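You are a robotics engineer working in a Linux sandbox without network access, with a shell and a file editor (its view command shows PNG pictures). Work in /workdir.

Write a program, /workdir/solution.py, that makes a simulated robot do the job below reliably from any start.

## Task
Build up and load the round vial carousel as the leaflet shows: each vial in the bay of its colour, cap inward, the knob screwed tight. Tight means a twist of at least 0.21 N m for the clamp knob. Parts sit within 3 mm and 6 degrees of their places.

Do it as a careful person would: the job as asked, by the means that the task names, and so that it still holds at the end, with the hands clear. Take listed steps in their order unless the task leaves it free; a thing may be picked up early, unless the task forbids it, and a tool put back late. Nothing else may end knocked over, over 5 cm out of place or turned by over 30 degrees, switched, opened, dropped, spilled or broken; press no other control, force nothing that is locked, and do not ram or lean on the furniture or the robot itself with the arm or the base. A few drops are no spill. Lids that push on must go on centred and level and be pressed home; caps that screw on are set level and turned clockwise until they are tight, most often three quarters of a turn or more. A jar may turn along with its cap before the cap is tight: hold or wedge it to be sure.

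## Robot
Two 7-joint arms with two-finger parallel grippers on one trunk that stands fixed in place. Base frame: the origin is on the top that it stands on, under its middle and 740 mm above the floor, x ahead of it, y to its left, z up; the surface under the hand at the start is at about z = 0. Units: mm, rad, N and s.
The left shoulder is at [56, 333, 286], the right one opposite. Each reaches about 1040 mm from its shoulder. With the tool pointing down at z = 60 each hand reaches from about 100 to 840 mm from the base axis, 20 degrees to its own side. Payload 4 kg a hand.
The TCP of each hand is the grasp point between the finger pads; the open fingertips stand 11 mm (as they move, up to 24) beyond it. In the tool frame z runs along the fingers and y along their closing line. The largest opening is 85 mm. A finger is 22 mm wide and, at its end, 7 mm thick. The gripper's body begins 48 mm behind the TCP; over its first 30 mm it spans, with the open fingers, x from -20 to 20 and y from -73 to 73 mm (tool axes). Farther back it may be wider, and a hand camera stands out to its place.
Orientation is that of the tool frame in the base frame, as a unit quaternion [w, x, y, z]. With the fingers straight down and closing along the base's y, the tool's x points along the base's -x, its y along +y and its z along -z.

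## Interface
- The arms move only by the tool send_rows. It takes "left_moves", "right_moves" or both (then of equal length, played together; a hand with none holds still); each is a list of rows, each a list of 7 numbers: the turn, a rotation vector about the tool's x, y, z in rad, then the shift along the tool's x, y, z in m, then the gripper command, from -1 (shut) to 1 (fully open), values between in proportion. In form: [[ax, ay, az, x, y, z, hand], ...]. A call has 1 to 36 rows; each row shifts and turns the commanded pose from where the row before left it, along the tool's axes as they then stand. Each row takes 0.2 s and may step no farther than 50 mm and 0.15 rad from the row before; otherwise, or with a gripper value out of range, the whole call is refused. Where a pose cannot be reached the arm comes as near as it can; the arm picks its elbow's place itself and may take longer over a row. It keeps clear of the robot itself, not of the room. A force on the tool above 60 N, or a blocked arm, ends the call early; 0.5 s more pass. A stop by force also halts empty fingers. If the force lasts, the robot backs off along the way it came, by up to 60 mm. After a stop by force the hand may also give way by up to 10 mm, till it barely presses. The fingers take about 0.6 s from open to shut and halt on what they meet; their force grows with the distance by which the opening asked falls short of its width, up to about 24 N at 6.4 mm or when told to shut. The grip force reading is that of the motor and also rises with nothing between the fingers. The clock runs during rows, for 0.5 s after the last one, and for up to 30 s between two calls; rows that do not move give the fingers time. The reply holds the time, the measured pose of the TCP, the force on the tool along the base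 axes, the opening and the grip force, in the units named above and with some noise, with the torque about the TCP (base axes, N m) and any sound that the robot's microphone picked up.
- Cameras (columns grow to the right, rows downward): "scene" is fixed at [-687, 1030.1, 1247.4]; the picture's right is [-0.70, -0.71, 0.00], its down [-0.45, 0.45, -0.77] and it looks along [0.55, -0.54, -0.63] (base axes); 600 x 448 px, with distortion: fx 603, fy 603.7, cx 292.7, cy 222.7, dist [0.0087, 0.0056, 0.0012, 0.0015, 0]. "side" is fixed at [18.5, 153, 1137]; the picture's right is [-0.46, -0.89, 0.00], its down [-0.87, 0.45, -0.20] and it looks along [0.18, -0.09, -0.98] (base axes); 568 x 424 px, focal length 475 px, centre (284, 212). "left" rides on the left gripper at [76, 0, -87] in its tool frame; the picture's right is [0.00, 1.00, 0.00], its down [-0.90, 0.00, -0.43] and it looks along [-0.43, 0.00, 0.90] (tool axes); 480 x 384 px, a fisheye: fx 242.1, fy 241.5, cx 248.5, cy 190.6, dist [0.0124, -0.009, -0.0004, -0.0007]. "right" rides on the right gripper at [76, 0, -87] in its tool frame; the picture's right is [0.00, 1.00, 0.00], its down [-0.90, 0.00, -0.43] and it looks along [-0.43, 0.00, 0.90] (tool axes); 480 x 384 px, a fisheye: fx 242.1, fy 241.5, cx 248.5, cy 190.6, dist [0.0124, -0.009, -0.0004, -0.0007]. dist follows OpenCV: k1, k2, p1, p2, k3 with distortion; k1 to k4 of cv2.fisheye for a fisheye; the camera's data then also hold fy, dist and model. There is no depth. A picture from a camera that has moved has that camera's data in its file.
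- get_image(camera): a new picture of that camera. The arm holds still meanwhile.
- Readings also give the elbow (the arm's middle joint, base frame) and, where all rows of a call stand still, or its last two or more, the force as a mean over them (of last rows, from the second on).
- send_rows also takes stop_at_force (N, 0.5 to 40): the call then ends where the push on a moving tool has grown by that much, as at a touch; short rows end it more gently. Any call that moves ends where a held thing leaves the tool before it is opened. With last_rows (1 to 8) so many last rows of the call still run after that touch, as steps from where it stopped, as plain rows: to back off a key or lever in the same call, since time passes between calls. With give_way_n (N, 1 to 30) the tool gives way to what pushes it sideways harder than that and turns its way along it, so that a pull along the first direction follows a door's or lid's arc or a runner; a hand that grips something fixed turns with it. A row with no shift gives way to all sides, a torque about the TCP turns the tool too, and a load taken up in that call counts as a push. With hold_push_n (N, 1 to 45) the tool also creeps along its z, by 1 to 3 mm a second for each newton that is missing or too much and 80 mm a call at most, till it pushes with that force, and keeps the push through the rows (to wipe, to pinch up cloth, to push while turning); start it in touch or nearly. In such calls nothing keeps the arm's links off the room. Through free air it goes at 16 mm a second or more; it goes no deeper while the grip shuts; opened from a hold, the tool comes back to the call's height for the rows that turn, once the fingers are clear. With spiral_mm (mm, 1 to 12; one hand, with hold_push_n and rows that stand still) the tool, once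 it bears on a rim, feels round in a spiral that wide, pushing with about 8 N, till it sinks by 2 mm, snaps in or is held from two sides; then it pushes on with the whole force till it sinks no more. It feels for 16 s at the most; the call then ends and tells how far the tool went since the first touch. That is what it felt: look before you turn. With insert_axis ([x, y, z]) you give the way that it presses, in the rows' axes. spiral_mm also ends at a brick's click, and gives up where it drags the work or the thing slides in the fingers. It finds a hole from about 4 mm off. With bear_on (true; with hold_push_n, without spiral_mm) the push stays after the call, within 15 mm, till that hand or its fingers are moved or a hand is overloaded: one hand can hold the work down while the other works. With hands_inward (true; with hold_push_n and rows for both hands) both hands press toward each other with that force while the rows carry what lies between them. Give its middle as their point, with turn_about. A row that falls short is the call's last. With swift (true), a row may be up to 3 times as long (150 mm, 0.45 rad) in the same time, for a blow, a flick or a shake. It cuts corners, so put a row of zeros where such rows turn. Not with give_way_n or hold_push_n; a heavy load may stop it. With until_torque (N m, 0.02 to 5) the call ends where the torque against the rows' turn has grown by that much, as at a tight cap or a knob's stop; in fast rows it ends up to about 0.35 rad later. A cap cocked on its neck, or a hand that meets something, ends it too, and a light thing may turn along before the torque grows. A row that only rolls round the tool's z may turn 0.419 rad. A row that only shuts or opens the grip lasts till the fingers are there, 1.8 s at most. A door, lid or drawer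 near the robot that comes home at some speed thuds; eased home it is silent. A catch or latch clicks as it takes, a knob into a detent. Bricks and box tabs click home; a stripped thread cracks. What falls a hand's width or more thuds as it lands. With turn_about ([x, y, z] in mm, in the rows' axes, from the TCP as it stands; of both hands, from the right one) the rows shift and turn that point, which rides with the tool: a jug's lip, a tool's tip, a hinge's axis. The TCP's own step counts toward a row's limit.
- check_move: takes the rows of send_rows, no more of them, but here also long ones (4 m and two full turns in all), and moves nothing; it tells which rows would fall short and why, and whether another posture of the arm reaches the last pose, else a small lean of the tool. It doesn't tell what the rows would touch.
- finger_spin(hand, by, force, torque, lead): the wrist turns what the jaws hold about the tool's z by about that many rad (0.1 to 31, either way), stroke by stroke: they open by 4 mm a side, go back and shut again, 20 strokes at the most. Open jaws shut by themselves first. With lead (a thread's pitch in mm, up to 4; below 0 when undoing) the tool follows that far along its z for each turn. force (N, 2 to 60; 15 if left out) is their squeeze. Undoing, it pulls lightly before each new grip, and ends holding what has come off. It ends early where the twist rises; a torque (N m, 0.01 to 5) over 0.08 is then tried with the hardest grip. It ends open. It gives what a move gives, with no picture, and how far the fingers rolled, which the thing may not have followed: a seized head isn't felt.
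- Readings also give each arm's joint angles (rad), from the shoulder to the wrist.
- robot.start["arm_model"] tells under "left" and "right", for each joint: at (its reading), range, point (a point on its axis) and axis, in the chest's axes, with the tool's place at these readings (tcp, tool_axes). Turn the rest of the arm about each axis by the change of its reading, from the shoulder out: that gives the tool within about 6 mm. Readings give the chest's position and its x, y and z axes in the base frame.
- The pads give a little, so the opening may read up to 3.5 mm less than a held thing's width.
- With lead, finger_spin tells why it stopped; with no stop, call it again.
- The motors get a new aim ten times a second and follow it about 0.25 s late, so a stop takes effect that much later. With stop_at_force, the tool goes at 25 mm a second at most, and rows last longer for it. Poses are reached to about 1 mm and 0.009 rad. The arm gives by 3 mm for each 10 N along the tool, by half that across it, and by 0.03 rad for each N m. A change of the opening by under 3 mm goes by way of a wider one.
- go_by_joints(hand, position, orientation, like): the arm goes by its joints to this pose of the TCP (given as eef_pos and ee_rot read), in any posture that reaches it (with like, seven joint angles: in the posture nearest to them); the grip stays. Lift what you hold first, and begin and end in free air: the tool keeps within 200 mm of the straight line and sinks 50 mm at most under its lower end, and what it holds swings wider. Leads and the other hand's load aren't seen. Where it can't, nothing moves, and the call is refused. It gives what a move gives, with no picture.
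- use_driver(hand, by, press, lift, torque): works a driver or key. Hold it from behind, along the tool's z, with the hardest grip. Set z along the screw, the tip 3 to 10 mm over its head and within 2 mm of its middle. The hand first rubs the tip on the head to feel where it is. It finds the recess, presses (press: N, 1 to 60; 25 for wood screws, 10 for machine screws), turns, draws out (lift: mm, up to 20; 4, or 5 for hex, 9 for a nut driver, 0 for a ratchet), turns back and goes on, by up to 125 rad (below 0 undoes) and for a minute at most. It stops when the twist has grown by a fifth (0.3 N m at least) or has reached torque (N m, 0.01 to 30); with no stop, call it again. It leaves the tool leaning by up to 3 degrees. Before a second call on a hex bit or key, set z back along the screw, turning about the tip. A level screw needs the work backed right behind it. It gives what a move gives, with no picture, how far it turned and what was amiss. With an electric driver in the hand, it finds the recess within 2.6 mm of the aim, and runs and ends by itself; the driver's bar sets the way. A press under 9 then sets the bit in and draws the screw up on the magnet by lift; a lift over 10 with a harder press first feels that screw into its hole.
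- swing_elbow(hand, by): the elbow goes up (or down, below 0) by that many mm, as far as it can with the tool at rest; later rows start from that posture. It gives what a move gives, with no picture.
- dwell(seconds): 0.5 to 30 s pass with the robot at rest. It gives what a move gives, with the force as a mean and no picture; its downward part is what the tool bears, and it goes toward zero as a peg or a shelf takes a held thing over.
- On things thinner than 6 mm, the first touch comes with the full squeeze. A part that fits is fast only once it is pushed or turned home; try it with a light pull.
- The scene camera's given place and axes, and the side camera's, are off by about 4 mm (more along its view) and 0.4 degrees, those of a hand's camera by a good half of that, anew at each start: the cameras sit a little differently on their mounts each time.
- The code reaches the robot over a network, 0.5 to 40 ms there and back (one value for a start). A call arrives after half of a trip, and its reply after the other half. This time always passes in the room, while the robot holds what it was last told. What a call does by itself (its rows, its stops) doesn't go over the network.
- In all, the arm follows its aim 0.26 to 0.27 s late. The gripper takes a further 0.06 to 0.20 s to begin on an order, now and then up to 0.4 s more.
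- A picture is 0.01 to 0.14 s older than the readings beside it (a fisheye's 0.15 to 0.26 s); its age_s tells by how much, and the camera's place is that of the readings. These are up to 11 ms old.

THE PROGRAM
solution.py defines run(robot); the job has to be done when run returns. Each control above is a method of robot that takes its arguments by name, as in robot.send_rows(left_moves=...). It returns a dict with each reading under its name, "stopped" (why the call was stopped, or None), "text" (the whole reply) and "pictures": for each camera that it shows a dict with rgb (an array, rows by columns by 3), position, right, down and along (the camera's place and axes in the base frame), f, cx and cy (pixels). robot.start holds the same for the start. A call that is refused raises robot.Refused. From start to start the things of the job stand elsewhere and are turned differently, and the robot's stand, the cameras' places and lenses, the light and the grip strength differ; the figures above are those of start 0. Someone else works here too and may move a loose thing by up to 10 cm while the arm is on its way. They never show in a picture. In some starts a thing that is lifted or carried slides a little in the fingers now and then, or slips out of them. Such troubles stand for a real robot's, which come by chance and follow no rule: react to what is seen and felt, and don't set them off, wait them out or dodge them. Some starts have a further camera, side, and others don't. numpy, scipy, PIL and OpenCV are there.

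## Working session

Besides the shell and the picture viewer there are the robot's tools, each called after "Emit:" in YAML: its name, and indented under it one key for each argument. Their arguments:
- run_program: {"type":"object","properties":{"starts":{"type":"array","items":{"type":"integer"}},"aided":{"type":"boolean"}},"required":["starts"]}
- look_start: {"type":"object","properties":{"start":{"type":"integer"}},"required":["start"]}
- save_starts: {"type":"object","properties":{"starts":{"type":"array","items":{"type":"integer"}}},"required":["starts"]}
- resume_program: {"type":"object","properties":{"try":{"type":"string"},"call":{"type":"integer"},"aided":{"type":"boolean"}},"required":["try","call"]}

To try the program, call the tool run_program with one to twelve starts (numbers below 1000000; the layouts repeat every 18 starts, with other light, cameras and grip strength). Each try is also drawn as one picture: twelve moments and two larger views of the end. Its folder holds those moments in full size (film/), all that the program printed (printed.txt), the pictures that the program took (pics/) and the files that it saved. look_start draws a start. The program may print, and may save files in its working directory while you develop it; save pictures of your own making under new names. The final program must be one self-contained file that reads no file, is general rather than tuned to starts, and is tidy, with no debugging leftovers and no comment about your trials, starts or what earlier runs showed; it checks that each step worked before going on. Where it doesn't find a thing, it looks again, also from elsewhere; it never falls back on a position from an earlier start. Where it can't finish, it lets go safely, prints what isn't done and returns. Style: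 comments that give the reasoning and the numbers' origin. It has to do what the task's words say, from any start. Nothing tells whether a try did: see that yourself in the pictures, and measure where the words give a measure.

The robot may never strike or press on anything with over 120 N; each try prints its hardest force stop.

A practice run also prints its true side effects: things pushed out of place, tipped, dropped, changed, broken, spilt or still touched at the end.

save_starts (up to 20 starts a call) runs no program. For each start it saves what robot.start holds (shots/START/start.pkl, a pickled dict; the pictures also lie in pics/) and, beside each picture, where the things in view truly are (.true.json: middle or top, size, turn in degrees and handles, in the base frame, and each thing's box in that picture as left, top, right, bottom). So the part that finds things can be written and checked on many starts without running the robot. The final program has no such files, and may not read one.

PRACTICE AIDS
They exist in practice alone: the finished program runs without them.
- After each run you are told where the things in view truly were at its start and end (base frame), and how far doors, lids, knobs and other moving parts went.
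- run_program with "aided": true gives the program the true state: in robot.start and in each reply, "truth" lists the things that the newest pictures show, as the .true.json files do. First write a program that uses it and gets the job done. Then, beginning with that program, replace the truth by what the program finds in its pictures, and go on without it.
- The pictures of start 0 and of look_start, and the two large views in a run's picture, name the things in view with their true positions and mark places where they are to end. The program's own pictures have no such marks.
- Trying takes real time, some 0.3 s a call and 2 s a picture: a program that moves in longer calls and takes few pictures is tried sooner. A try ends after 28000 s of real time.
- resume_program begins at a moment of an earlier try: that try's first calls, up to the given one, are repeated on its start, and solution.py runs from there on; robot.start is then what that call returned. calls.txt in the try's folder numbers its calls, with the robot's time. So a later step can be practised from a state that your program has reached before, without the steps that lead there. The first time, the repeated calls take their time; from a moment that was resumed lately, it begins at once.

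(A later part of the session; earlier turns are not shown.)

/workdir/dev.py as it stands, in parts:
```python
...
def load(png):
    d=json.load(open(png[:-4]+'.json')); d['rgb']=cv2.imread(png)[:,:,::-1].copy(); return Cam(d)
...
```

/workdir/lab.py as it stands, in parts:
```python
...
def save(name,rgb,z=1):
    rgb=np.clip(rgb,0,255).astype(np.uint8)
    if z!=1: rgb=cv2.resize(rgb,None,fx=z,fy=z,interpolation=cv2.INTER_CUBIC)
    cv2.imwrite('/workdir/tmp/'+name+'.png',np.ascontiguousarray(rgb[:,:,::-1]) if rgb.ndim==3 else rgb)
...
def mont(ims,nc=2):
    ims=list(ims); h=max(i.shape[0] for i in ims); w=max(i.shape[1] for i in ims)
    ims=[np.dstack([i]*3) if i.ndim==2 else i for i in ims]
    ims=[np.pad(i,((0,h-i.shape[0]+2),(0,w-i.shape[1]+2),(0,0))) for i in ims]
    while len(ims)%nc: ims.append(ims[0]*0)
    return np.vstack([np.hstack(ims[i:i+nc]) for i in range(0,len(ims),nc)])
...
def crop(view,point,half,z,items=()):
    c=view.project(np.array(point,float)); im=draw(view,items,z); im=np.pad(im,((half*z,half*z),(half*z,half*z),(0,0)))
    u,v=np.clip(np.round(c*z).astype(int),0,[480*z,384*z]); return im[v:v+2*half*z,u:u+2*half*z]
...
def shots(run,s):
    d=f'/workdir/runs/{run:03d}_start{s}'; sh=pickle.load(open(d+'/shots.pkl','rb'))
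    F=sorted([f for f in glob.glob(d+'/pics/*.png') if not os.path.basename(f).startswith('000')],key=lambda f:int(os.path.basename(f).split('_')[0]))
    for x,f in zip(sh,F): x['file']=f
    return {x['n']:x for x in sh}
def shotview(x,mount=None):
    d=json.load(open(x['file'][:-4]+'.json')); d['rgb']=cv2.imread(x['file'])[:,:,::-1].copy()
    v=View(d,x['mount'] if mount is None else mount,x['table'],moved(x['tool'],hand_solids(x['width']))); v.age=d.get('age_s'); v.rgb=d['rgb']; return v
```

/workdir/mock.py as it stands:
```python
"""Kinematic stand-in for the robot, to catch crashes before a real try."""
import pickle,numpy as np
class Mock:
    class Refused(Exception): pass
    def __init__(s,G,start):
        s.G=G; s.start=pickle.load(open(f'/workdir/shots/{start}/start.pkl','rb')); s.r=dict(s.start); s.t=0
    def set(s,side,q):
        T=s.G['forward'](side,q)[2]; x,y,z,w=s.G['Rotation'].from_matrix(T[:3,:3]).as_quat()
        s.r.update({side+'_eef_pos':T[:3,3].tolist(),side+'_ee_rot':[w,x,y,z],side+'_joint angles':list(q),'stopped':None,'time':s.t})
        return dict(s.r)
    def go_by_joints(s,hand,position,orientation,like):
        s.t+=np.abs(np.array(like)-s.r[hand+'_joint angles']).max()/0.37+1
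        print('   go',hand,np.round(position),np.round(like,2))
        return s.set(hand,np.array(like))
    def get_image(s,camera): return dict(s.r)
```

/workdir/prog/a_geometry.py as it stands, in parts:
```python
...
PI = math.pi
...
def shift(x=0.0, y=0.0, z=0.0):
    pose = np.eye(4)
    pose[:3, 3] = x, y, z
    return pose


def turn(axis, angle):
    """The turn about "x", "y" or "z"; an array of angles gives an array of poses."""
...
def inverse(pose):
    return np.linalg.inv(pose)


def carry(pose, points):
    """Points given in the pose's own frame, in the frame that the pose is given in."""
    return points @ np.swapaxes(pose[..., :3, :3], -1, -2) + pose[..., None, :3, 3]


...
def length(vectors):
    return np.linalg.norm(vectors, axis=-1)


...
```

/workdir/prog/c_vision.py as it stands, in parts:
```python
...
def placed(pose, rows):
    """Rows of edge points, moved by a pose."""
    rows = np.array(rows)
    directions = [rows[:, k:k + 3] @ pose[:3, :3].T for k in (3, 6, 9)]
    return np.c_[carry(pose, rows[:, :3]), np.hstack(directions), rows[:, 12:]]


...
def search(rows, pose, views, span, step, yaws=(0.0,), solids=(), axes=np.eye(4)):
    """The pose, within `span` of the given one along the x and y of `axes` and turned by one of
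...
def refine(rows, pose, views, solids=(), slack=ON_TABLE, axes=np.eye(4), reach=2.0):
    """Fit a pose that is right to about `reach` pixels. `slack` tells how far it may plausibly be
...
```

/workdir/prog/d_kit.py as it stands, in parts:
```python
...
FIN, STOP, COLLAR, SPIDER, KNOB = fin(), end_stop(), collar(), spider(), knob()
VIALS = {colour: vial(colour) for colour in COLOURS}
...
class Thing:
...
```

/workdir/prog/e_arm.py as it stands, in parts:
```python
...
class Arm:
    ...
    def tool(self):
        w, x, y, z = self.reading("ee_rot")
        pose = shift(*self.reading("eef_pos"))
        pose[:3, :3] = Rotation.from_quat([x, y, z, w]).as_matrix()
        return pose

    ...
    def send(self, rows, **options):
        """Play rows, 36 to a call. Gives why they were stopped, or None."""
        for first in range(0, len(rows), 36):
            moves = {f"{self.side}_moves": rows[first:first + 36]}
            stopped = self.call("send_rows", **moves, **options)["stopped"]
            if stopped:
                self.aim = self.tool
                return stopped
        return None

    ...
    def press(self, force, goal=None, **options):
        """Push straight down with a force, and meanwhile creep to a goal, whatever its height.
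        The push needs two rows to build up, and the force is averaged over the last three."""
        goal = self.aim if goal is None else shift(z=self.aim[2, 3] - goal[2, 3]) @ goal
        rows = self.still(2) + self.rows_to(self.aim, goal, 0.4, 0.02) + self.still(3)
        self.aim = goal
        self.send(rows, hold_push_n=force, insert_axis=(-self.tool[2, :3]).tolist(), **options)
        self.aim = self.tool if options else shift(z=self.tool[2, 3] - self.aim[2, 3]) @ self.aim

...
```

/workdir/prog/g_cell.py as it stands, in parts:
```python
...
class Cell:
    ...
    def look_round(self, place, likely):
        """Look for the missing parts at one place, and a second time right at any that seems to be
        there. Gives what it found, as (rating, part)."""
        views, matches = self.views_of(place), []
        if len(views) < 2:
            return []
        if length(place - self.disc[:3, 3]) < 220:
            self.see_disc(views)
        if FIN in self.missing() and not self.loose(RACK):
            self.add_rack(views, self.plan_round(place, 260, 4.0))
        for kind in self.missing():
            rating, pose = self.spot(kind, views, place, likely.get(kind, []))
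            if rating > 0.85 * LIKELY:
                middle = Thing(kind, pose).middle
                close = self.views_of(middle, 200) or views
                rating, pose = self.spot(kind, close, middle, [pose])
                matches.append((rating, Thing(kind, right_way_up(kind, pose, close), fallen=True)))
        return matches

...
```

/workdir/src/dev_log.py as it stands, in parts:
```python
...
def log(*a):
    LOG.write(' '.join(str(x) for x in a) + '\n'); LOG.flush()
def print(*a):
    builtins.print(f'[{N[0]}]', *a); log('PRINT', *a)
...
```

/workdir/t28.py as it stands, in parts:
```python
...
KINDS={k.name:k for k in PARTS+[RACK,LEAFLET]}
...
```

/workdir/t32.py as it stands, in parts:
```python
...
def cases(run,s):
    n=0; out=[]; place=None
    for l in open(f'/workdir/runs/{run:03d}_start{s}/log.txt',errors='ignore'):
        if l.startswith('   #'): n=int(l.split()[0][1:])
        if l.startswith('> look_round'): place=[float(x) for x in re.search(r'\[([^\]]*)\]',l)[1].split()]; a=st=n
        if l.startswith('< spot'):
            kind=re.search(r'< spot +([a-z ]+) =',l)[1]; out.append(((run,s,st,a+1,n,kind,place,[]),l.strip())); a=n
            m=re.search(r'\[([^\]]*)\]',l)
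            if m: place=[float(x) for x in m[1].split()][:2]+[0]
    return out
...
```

```bash
cd /workdir; export OMP_NUM_THREADS=1 OPENBLAS_NUM_THREADS=1; cat > endt.py <<'E'
from lab import *
run=int(sys.argv[1])
for d in sorted(glob.glob(f'/workdir/runs/{run:03d}_start*'),key=lambda d:int(d.split('start')[1])):
    sh=pickle.load(open(d+'/shots.pkl','rb')); T={}
    for x in sh[-4:]:
        t=x['truth']; t=t['things'] if isinstance(t,dict) else t
        for e in t: T[(e['name'],tuple(np.round(np.array(e['centre'])/20)))]=e
    print(d.split('start')[1],'fins',[e.get('tilt') for e in T.values() if 'fin' in e['name']],'stops',[e.get('tilt') for e in T.values() if 'stop' in e['name']],'vials',[e.get('tilt') for e in T.values() if 'vial' in e['name']])
E
python3 endt.py 21
cat > low.py <<'E'
import sys,re
# low.py RUN START from to : compact trace of the lowering
run,s,a,b=int(sys.argv[1]),sys.argv[2],int(sys.argv[3]),int(sys.argv[4]); n=0; out=''
for l in open(f'/workdir/runs/{run:03d}_start{s}/log.txt',errors='ignore'):
    if l.startswith('   #'): n=int(l.split()[0][1:])
    if not a<=n<=b: continue
    m=re.search(r'p\[([^\]]*)\] F\[([^\]]*)\]',l)
    if m and 'send_rows' in l:
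        p=[float(x) for x in m[1].split()]; F=[float(x) for x in m[2].split()]
        if 'hold_push' in l or 'stopped' in l: out+=f"({p[0]:.1f} {p[1]:.1f} {p[2]:.1f}|{F[0]:.0f} {F[1]:.0f} {F[2]:.0f}) "
    elif l.startswith(('> lower','STATE','PRINT')): out+='\n'+f'#{n} '+l.strip()[:150]+' '
    elif l.startswith(('> scrape',)): out+='\n    '+re.sub(' +',' ',l.strip()[2:])+' '
    elif l.startswith(('< ','  HELD','  see_disc')) and 'locate' not in l: out+=re.sub(' +',' ',l.strip().split('cpu')[0])+' '
print(out)
E
for c in "6 395 452" "7 420 475" "21 350 401" "21 505 558"; do echo "== $c"; python3 low.py 21 $c; done
```

```text
5 fins [5, 5, 0, 4, 0, 5, 5, 5] stops [0, 0, 0, 0] vials [90, 90, 90, 90]
6 fins [0, 0, 0, 5, 5, 5, 5, 5] stops [0, 0, 0, 0] vials [90, 90, 90, 90]
7 fins [4, 5, 0, 0, 3, 0, 4, 5] stops [0, 0, 0, 0] vials [90, 90, 90, 90]
8 fins [4, 5, 5, 5, 5, 5, 0, 0] stops [0, 0, 0, 0] vials [90, 90, 90, 90]
12 fins [0, 0, 4, 5, 5, 0, 5, 0] stops [0, 0, 0, 0] vials [90, 90, 90, 90]
13 fins [0, 0, 4, 5, 0, 0, 0, 5] stops [0, 0, 0, 0] vials [90, 90, 90, 90]
14 fins [0, 0, 5, 5, 0, 5, 5, 0] stops [0, 0, 0, 0] vials [90, 90, 90, 90]
15 fins [5, 5, 0, 5, 0, 0, 5, 5] stops [0, 0, 0, 0] vials [90, 90, 90, 90]
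16 fins [0, 5, 0, 3, 5, 5, 5, 5] stops [0, 0, 0, 0] vials [90, 90, 90, 90]
17 fins [4, 0, 5, 5, 0, 5, 0, 0] stops [0, 0, 0, 0] vials [90, 90, 90, 90]
21 fins [0, 5, 5, 0, 5, 5, 5, 4] stops [0, 0, 0, 0] vials [90, 90, 90, 90]
22 fins [0, 0, 0, 0, 5, 0, 4, 0] stops [0, 0, 0, 0] vials [90, 90, 90, 90]
== 6 395 452
HELD end stop off [ 1.7 0.5 -0.9] tilt 1 yaw 0 see_disc True [353.1 63.3 0. 0. ] 
#404 > lower  right end stop at the pink bay 0 (221.2 62.4 66.2|0 0 -0) (221.3 62.4 61.9|0 -1 4) 
    scrape right [ 0. -1. 0.] 8 (221.3 62.2 61.9|0 -1 5) (221.1 62.0 62.0|2 1 4) (221.4 61.6 62.0|0 3 4) (221.4 61.1 62.0|0 3 4) (221.2 60.7 61.9|2 3 4) (221.3 60.2 61.9|0 3 4) (221.3 59.7 62.0|1 2 4) (221.3 58.5 62.0|0 3 5) (221.3 58.4 62.1|1 3 3) (221.0 57.4 62.1|0 5 3) < scrape = True  (221.0 59.6 60.0|0 3 4) (221.0 59.7 59.9|-0 1 7) < lower = False  HELD end stop off [ 1.4 -0.2 -2.5] tilt 1 yaw 0 see_disc True [352.3 62.5 0. 2. ] 
#423 > lower  right end stop at the pink bay 1 (220.8 60.0 67.7|0 -1 0) (220.4 60.9 67.5|2 -1 5) 
    scrape right [1. 0. 0.] 4.50 (220.6 60.8 67.5|0 -0 4) (220.9 61.0 67.5|-1 0 3) (221.6 60.5 67.6|-2 -0 3) (221.8 60.6 67.6|-2 -1 4) (221.8 60.7 67.6|-2 -0 4) (221.9 60.8 67.7|-4 -0 4) < scrape = False  < lower = False  HELD end stop off [ 1.7 -0.3 -3.8] tilt 5 yaw 0 see_disc True [352.4 62.6 0. 2. ] 
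#436 > lower  right end stop at the pink bay 2 (220.7 55.7 70.7|3 1 -0) (220.9 56.0 66.5|2 2 1) 
    scrape right [1. 0. 0.] 4.50 (220.8 56.6 62.0|0 2 4) < scrape = True  
    scrape right [ 0. -1. 0.] 8 (220.8 56.1 62.1|-2 2 4) (220.8 55.9 62.0|0 4 5) (220.8 54.4 62.1|1 4 4) (220.8 54.3 62.1|-0 3 4) (220.8 53.3 62.2|2 5 4) (220.9 52.9 62.2|1 5 4) (220.9 52.9 62.2|0 5 4) (220.8 52.2 62.1|1 6 3) < scrape = True  (221.0 54.2 60.2|0 5 2) (221.0 54.4 60.0|-0 3 6) < lower = False  
#452 PRINT Trouble: the end stop at the pink bay would not go in 
== 7 420 475
(220.3 148.0 75.1|0 0 1) (220.3 148.0 75.0|0 2 3) 
    scrape left [1. 0. 0.] 4.50 (221.9 148.0 73.3|2 -1 0) (221.9 147.9 67.1|1 -2 0) < scrape = True  
    scrape left [ 0. -1. 0.] 8 (221.9 148.1 65.3|0 -0 2) (222.0 147.9 65.3|1 0 4) (222.0 147.7 65.4|0 2 5) (222.1 147.7 65.4|-0 2 3) (221.9 146.9 65.2|0 2 4) < scrape = True  (222.0 149.6 64.0|0 4 3) (222.0 149.5 63.9|-0 2 7) < lower = True  
#434 STATE 434 t838 Move(end stop[161.4 363.7   0.   77. ] left G(w12 [11.  -0.  37.8] z[-0.7  0.  -0.7]) cost 2.2 -> end stop at the purple bay) HELD end stop off [-4.8 -0.4 -2.7] tilt 6 yaw 0 see_disc True [352.3 162.2 0. 0.8] 
#452 > lower  left end stop at the purple bay 0 (484.9 154.2 96.3|0 0 1) (484.9 154.0 96.2|0 -0 4) < lower = False  HELD end stop off [-5. -0.3 -2.8] tilt 1 yaw 0 see_disc True [352.1 162.3 0. 0.9] 
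#458 > lower  left end stop at the purple bay 1 (484.6 150.2 96.5|0 0 1) (484.8 149.9 96.3|0 0 5) < lower = False  HELD end stop off [-4.8 0.3 -2.8] tilt 1 yaw 0 see_disc True [352.4 162.2 0. 0.8] 
#464 > lower  left end stop at the purple bay 2 (484.8 157.2 72.3|-0 1 1) (484.9 157.1 72.3|-0 0 2) 
    scrape left [-1. -0. 0.] 4.50 (484.3 157.3 72.1|-1 -1 6) (483.0 157.0 72.1|-1 0 6) (482.2 157.1 72.3|1 0 3) (481.1 157.5 72.1|1 0 3) (480.5 157.1 72.0|1 -0 4) (479.7 157.2 72.0|1 0 3) < scrape = False  < lower = False  
#475 PRINT Trouble: the end stop at the purple bay would not go in 
== 21 350 401
HELD end stop off [ 0.5 0.1 -4.5] tilt 2 yaw 0 see_disc True [350.6 114.3 0. -0. ] 
#366 > lower  right end stop at the orange bay 0 (346.1 -17.1 73.2|0 1 -0) (345.7 -17.2 73.2|2 1 3) 
    scrape right [0. 1. 0.] 4.50 (345.7 -17.1 73.2|0 0 3) (345.6 -16.7 73.1|0 -1 4) (345.5 -16.3 72.8|0 -1 4) (345.4 -16.0 72.8|0 -1 5) (345.5 -15.6 73.2|1 -2 3) (345.5 -15.6 73.2|-1 -4 3) < scrape = False  < lower = False  HELD end stop off [ 0.7 -0.1 -3.2] tilt 4 yaw 0 see_disc True [350.7 114.2 0. -0. ] 
#379 > lower  right end stop at the orange bay 1 (341.2 -18.8 97.1|0 -0 1) (341.2 -17.8 96.8|0 0 3) < lower = False  HELD end stop off [ 0.9 0.1 -3.7] tilt 4 yaw 0 see_disc True [350.5 114.2 0. -0. ] 
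#385 > lower  right end stop at the orange bay 2 (348.1 -16.8 74.6|-0 1 0) (347.8 -16.2 65.8|-3 0 2) 
    scrape right [ 1. -0. 0.] 8 (348.6 -16.5 65.8|-3 1 3) (349.4 -16.5 65.8|-2 -0 3) (350.1 -16.6 65.9|-4 -1 3) (350.6 -16.7 65.9|-4 -0 2) (351.0 -16.4 66.1|-4 -0 5) (352.0 -16.5 65.9|-4 -0 3) (352.6 -16.7 66.0|-4 -0 4) (352.7 -16.7 66.0|-5 -1 4) (353.6 -16.5 66.0|-6 -0 4) < scrape = True  (351.7 -17.1 64.5|-3 -0 4) (351.8 -17.1 64.4|-4 -0 6) < lower = False  
#401 PRINT Trouble: the end stop at the orange bay would not go in 
== 21 505 558
(219.1 -51.5 32.1|-1 1 1) 
#509 STATE 509 t956 Move(end stop[213.7 -51.3   0.   90. ] left G(w12 [ 0.   0.  37.3] z[ 0.  0. -1.]) cost 0.2 -> end stop at the pink bay) HELD end stop off [ 0.1 0.2 -2.5] tilt 0 yaw 0 see_disc True [353.9 113.5 0. 2.3] 
#524 > lower  left end stop at the pink bay 0 (222.6 108.0 69.2|1 -0 0) (222.7 107.5 69.1|0 1 3) 
    scrape left [1. 0. 0.] 4.50 (222.9 107.3 69.0|-1 1 3) (223.3 107.5 69.0|-2 -1 3) (224.0 107.1 69.0|-2 -0 3) (224.1 107.2 69.0|-3 -1 3) (224.1 107.3 69.0|-4 -1 3) (224.4 107.4 69.0|-6 -2 4) < scrape = True  
    scrape left [ 0. -1. 0.] 8 (224.4 107.3 68.9|-5 1 4) (224.4 107.2 68.9|-7 0 3) (224.4 106.6 68.8|-6 0 4) (224.2 106.0 68.6|-5 0 1) (224.3 104.1 66.4|-6 0 1) < scrape = True  (224.2 107.1 61.0|-6 1 3) (224.2 107.1 60.9|-7 1 7) < lower = False  HELD end stop off [-0.6 -0.2 -4.7] tilt 1 yaw 0 see_disc True [354. 113.8 0. 2.3] 
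#544 > lower  left end stop at the pink bay 1 (222.1 109.2 92.5|-0 1 0) (222.7 109.0 92.4|-1 0 3) < lower = False  HELD end stop off [-0.4 -0.1 -4.1] tilt 5 yaw 0 see_disc True [353.9 113.9 0. 2.2] 
#550 > lower  left end stop at the pink bay 2 (223.3 105.2 71.6|1 0 -1) (223.0 104.6 64.7|2 -2 1) 
    scrape left [ 0. -1. 0.] 8 (222.8 104.3 62.7|4 1 4) < scrape = True  (222.5 107.7 61.2|2 0 2) (222.6 107.6 61.1|1 -0 6) < lower = False  
#558 PRINT Trouble: the end stop at the pink bay would not go in 
```

```bash
cd /workdir; export OMP_NUM_THREADS=1 OPENBLAS_NUM_THREADS=1; cat > t34.py <<'E'
from t28 import *
def held_cases(run,starts):
    for s in starts:
        for n,x in shots(run,s).items():
            if x['load']:
                k=KINDS[x['load']]; P=x['tool']@x['held']; c=Thing(k,P).middle; T=x['truth']; T=T['things'] if isinstance(T,dict) else T
                t=min(T,key=lambda t:length(np.array(t['centre'])-c),default=None)
                if t and length(np.array(t['centre'])-c)<25 and k in (FIN,STOP,*VIALS.values()): yield s,n,x,k,P,(np.array(t['centre'])-c)@P[:3,:3],t
if __name__=='__main__':
    ims=[]; C=list(held_cases(21,[6,7,21]))
    big=[c for c in C if length(c[5])>3][:6]+[c for c in C if c[3] is FIN][:3]+[c for c in C if c[3] is STOP and length(c[5])<1.5][:1]+[c for c in C if c[3].axle][:2]
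    for s,n,x,k,P,off,t in big:
        v=shotview(x); print(s,n,k.name,off.round(1),t['tilt'],'pitch',round(math.acos(-x['tool'][2,2]),1)); v.image=255*(v.rgb/255.)**0.7
        ims.append(crop(v,carry(x['tool'],np.array([[8,0,15.]]))[0],65,3,[(k.edges,P)]))
    save('a',mont(ims,4))
E
python3 t34.py
```

```text
6 436 end stop [ 1.7 -0.3 -3.8] 5 pitch 0.1
7 391 end stop [-2.5 -0.3 -3.7] 1 pitch 0.6
7 412 end stop [-1.9  0.1 -4.5] 1 pitch 0.6
7 418 end stop [-2.6  0.1 -5. ] 6 pitch 0.7
7 452 end stop [-4.8 -0.4 -2.7] 6 pitch 0.8
7 458 end stop [-5.  -0.3 -2.8] 1 pitch 0.7
6 63 fin [-0.9  0.4  0. ] 0 pitch 0.0
6 91 fin [-0.4 -0.3  0. ] 0 pitch 0.0
6 123 fin [-1.5  0.3 -0. ] 0 pitch 0.0
6 374 end stop [ 1.1  0.2 -0.3] 0 pitch 0.0
6 572 teal vial [-0.7 -0.2  0.9] 90 pitch 0.0
6 602 orange vial [-1.2 -0.6  1.1] 91 pitch 0.0
```

View /workdir/tmp/a.png

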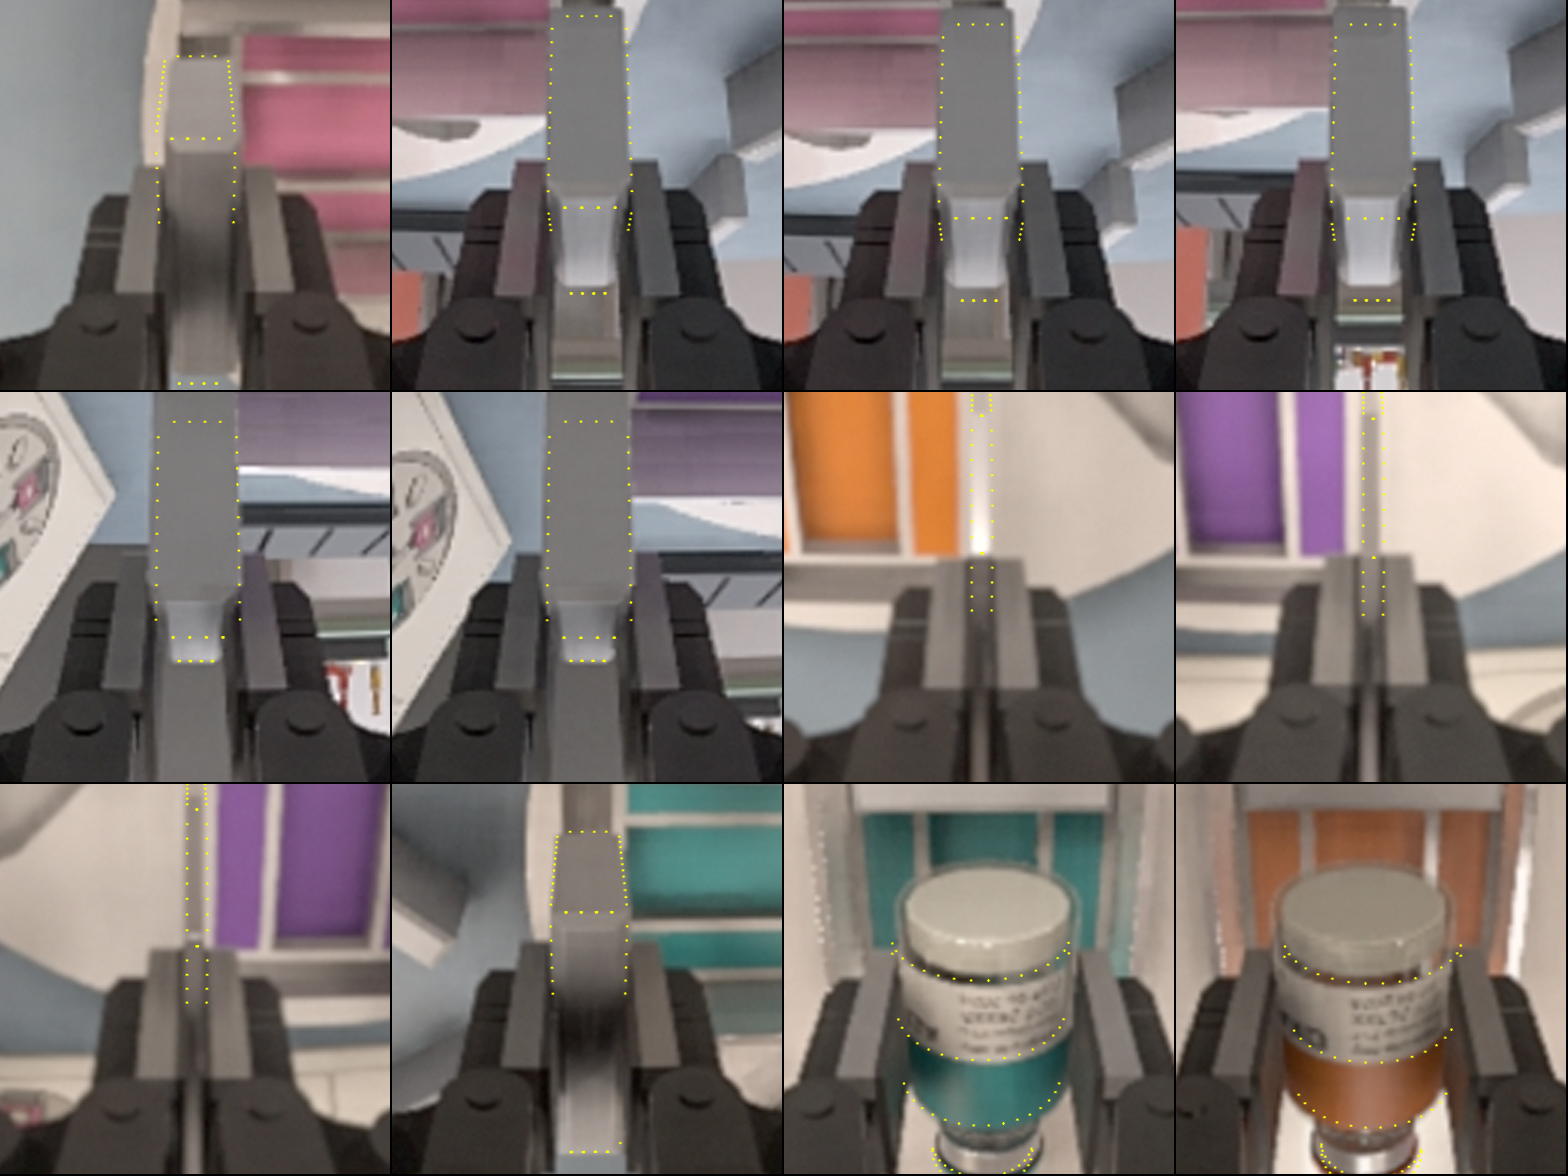

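```bash
cd /workdir; export OMP_NUM_THREADS=1 OPENBLAS_NUM_THREADS=1; cat > t35.py <<'E'
from t34 import *
from multiprocessing import Pool
def in_hand(k,P,v,tool):
    axes=tool@turn('x',PI/2)
    rows=np.array(k.edges); there=placed(inverse(tool)@P,rows)
    rows=np.vstack([rows]+[rows[np.abs(there[:,4])>0.9]]*3)
    c=shift(*k.middle); rows=placed(inverse(c),rows); Q=P@c
    out=[]
    s0=search(rows,Q,[v],0.01,0.7,[0.0],(),axes)[1]
    Q1,s=search(rows,Q,[v],8,0.7,np.linspace(-0.15,0.15,11),(),axes)
    Q2,share,n=refine(rows,Q1,[v],(),(2,2,0.5,0,0,0.05),axes)
    return Q2@inverse(c),s0,s,share,n
def one(s):
    out=[]
    for s,n,x,k,P,off,t in held_cases(21,[s]):
        if k.name!=sys.argv[1] and sys.argv[1] not in k.name: continue
        v=shotview(x); Q,s0,s1,sh,c=in_hand(k,P,v,x['tool'])
        d=(Thing(k,Q).middle-Thing(k,P).middle)@P[:3,:3]
        out.append(f"{s} {n} true {off[[0,2]].round(1)} t{t['tilt']} est {d[[0,2]].round(1)} t{np.degrees(np.arccos(min(1,Q[2,2]))):.0f} s {s0:.2f} {s1:.2f} {sh:.2f} {'BAD' if length((d-off)[[0,2]])>2 else ''}")
    return out
if __name__=='__main__':
    for r in Pool(2).imap(one,[int(a) for a in sys.argv[2:]]): print('\n'.join(r),flush=True)
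E
python3 t35.py "end stop" 6 7 21 16 14 8 5
```

```text
6 374 true [ 1.1 -0.3] t0 est [-0.8  1.3] t0 s 0.44 0.48 0.87 BAD
6 404 true [ 1.7 -0.9] t1 est [1.9 0.3] t4 s 0.15 0.43 0.81 
6 423 true [ 1.4 -2.5] t1 est [ 1.6 -1.6] t4 s 0.26 0.50 0.91 
6 436 true [ 1.7 -3.8] t5 est [ 1.9 -2.9] t9 s 0.10 0.47 0.87 
6 475 true [ 1.3 -0.4] t1 est [ 2.2 -0.5] t1 s 0.16 0.55 0.89 
6 501 true [0.8 0.5] t1 est [ 5.5 -5. ] t9 s 0.09 0.21 0.31 BAD
6 530 true [-1.8  0.3] t0 est [-1.5  0.4] t4 s 0.05 0.21 0.45 
7 359 true [ 0.  -0.5] t0 est [-1.1  1.7] t3 s 0.36 0.52 0.90 BAD
7 391 true [-2.5 -3.7] t1 est [ 2.1 -0.8] t1 s 0.07 0.52 0.89 BAD
7 412 true [-1.9 -4.5] t1 est [ 0.6 -2.7] t0 s -0.02 0.50 0.98 BAD
7 418 true [-2.6 -5. ] t6 est [-0.3 11.5] t0 s 0.12 0.60 0.83 BAD
7 452 true [-4.8 -2.7] t6 est [-9.8 -1.2] t5 s 0.25 0.45 0.86 BAD
7 458 true [-5.  -2.8] t1 est [-7.5 -1.5] t0 s 0.25 0.49 0.79 BAD
7 464 true [-4.8 -2.8] t1 est [-2.1  2.3] t7 s 0.27 0.47 0.56 BAD
7 500 true [-0.6 -0.7] t0 est [-2.   2.1] t3 s 0.21 0.38 0.70 BAD
7 512 true [-1. -0.] t0 est [-1.4  1.8] t3 s 0.22 0.33 0.91 
7 527 true [-1.   0.1] t1 est [-1.9  1.9] t4 s 0.21 0.30 0.77 
7 574 true [-0.2 -0.2] t0 est [-0.6 -0.6] t1 s 0.28 0.47 0.88 
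21 318 true [ 0.4 -0.2] t0 est [-0.4  1.7] t4 s 0.35 0.44 0.90 BAD
21 329 true [ 0.1 -2.6] t0 est [-0.5 -1.2] t4 s 0.16 0.39 0.93 
21 366 true [ 0.5 -4.5] t2 est [-1.7 -1.6] t1 s 0.16 0.50 0.95 BAD
21 379 true [ 0.7 -3.2] t4 est [-3.7  1.1] t5 s 0.38 0.53 0.87 BAD
21 385 true [ 0.9 -3.7] t4 est [-5.5  3. ] t4 s 0.40 0.55 0.89 BAD
21 424 true [-0.4 -0.5] t0 est [-4.5  3.8] t2 s 0.34 0.51 0.95 BAD
21 476 true [ 0.6 -0.5] t0 est [1.8 0. ] t2 s 0.05 0.41 0.84 
21 524 true [ 0.1 -2.5] t0 est [-0.1 -2.4] t4 s 0.22 0.49 0.93 
21 544 true [-0.6 -4.7] t1 est [-0.2 -3.9] t4 s 0.26 0.47 0.93 
21 550 true [-0.4 -4.1] t5 est [-0.3 -3.8] t9 s 0.24 0.39 0.93 
21 579 true [-0.2  0. ] t0 est [-0.8  1.4] t4 s 0.28 0.48 0.95 
16 324 true [0.8 0.6] t0 est [ 1.6 -0.1] t1 s 0.29 0.52 0.91 
16 341 true [ 0.3 -1.5] t5 est [ 1.8 -2. ] t4 s 0.50 0.52 0.91 
16 354 true [ 1.1 -2.5] t5 est [ 1.9 -3.3] t4 s 0.37 0.47 0.88 
16 386 true [-0.8  0. ] t0 est [-0.4  1.1] t5 s 0.33 0.38 0.87 
16 416 true [ 0.7 -0.5] t0 est [ 1.3 -0.5] t1 s 0.39 0.51 0.89 
16 449 true [ 0.4 -0.4] t0 est [-0.8  2.6] t3 s 0.24 0.33 0.53 BAD
16 479 true [ 1.2 -0. ] t0 est [-0.3  1.2] t1 s 0.36 0.43 0.95 
14 685 true [ 1.  -0.5] t1 est [1.4 0.5] t4 s 0.11 0.41 0.73 
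14 714 true [-0.6 -0.1] t0 est [-1.2  1.8] t4 s 0.29 0.46 0.91 
14 748 true [1.6 0.4] t0 est [1.5 2. ] t4 s 0.04 0.30 0.62 
14 779 true [ 1.7 -1.4] t0 est [-3.1  8.3] t5 s 0.24 0.55 0.90 BAD
8 378 true [-0.1  0.6] t0 est [-0.9 -0.1] t3 s 0.22 0.29 0.39 
8 412 true [ 1.1 -0.4] t0 est [1.  1.2] t4 s 0.15 0.40 0.91 
8 438 true [ 2.2 -0.2] t0 est [-1.3  3. ] t2 s 0.22 0.49 0.89 BAD
8 489 true [0.9 0.3] t0 est [ 0.9 -0.2] t1 s 0.48 0.54 0.86 
5 349 true [1.  0.3] t0 est [1.2 1.1] t2 s 0.08 0.43 0.82 
5 379 true [1.8 0.2] t0 est [-0.1  1.9] t4 s 0.40 0.54 0.90 BAD
5 412 true [ 0.2 -3.5] t0 est [-0.1 -2.9] t3 s 0.15 0.26 0.66 
5 445 true [0.4 0.5] t0 est [-2.9  4.9] t12 s 0.35 0.50 0.83 BAD
```

```bash
cd /workdir && ls prog && wc -l prog/* && cat build.sh && ls
```

```text
a_geometry.py
b_robot.py
c_vision.py
d_kit.py
e_arm.py
f_table.py
f_xfallen.py
g_cell.py
h_plan.py
i_job.py
   170 prog/a_geometry.py
   125 prog/b_robot.py
   237 prog/c_vision.py
   283 prog/d_kit.py
   221 prog/e_arm.py
   187 prog/f_table.py
   148 prog/f_xfallen.py
   302 prog/g_cell.py
   247 prog/h_plan.py
   354 prog/i_job.py
  2274 total
#!/bin/bash
# build.sh [dev file]: concatenate the modules into solution.py
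cd /workdir; cat prog/[a-y]_*.py ${1:+$1} > solution.py; python3 -m py_compile solution.py && wc -l solution.py
__pycache__
build.sh
cal0.py
cal1.py
cal2.py
dev.py
drops.py
e1.py
e2.py
e3.py
e4.py
e5.py
ed.py
endt.py
endv.py
lab.py
lg.sh
low.py
meas.py
mock.py
pics
prog
runs
shots
solution.py
src
start0
t1.py
t10.py
t11.py
t12.py
t13.py
t14.py
t15.py
t16.py
t2.py
t20.py
t21.py
t22.py
t23.py
t24.py
t25.py
t26.py
t27.py
t28.py
t29.py
t3.py
t30.py
t31.py
t32.py
t33.py
t34.py
t35.py
t4.py
t5.py
t6.py
t7.py
t8.py
t9.py
t_dbg.py
t_disc.py
t_ik.py
t_mock.py
t_park.py
tmp
truth.py
v.py
```

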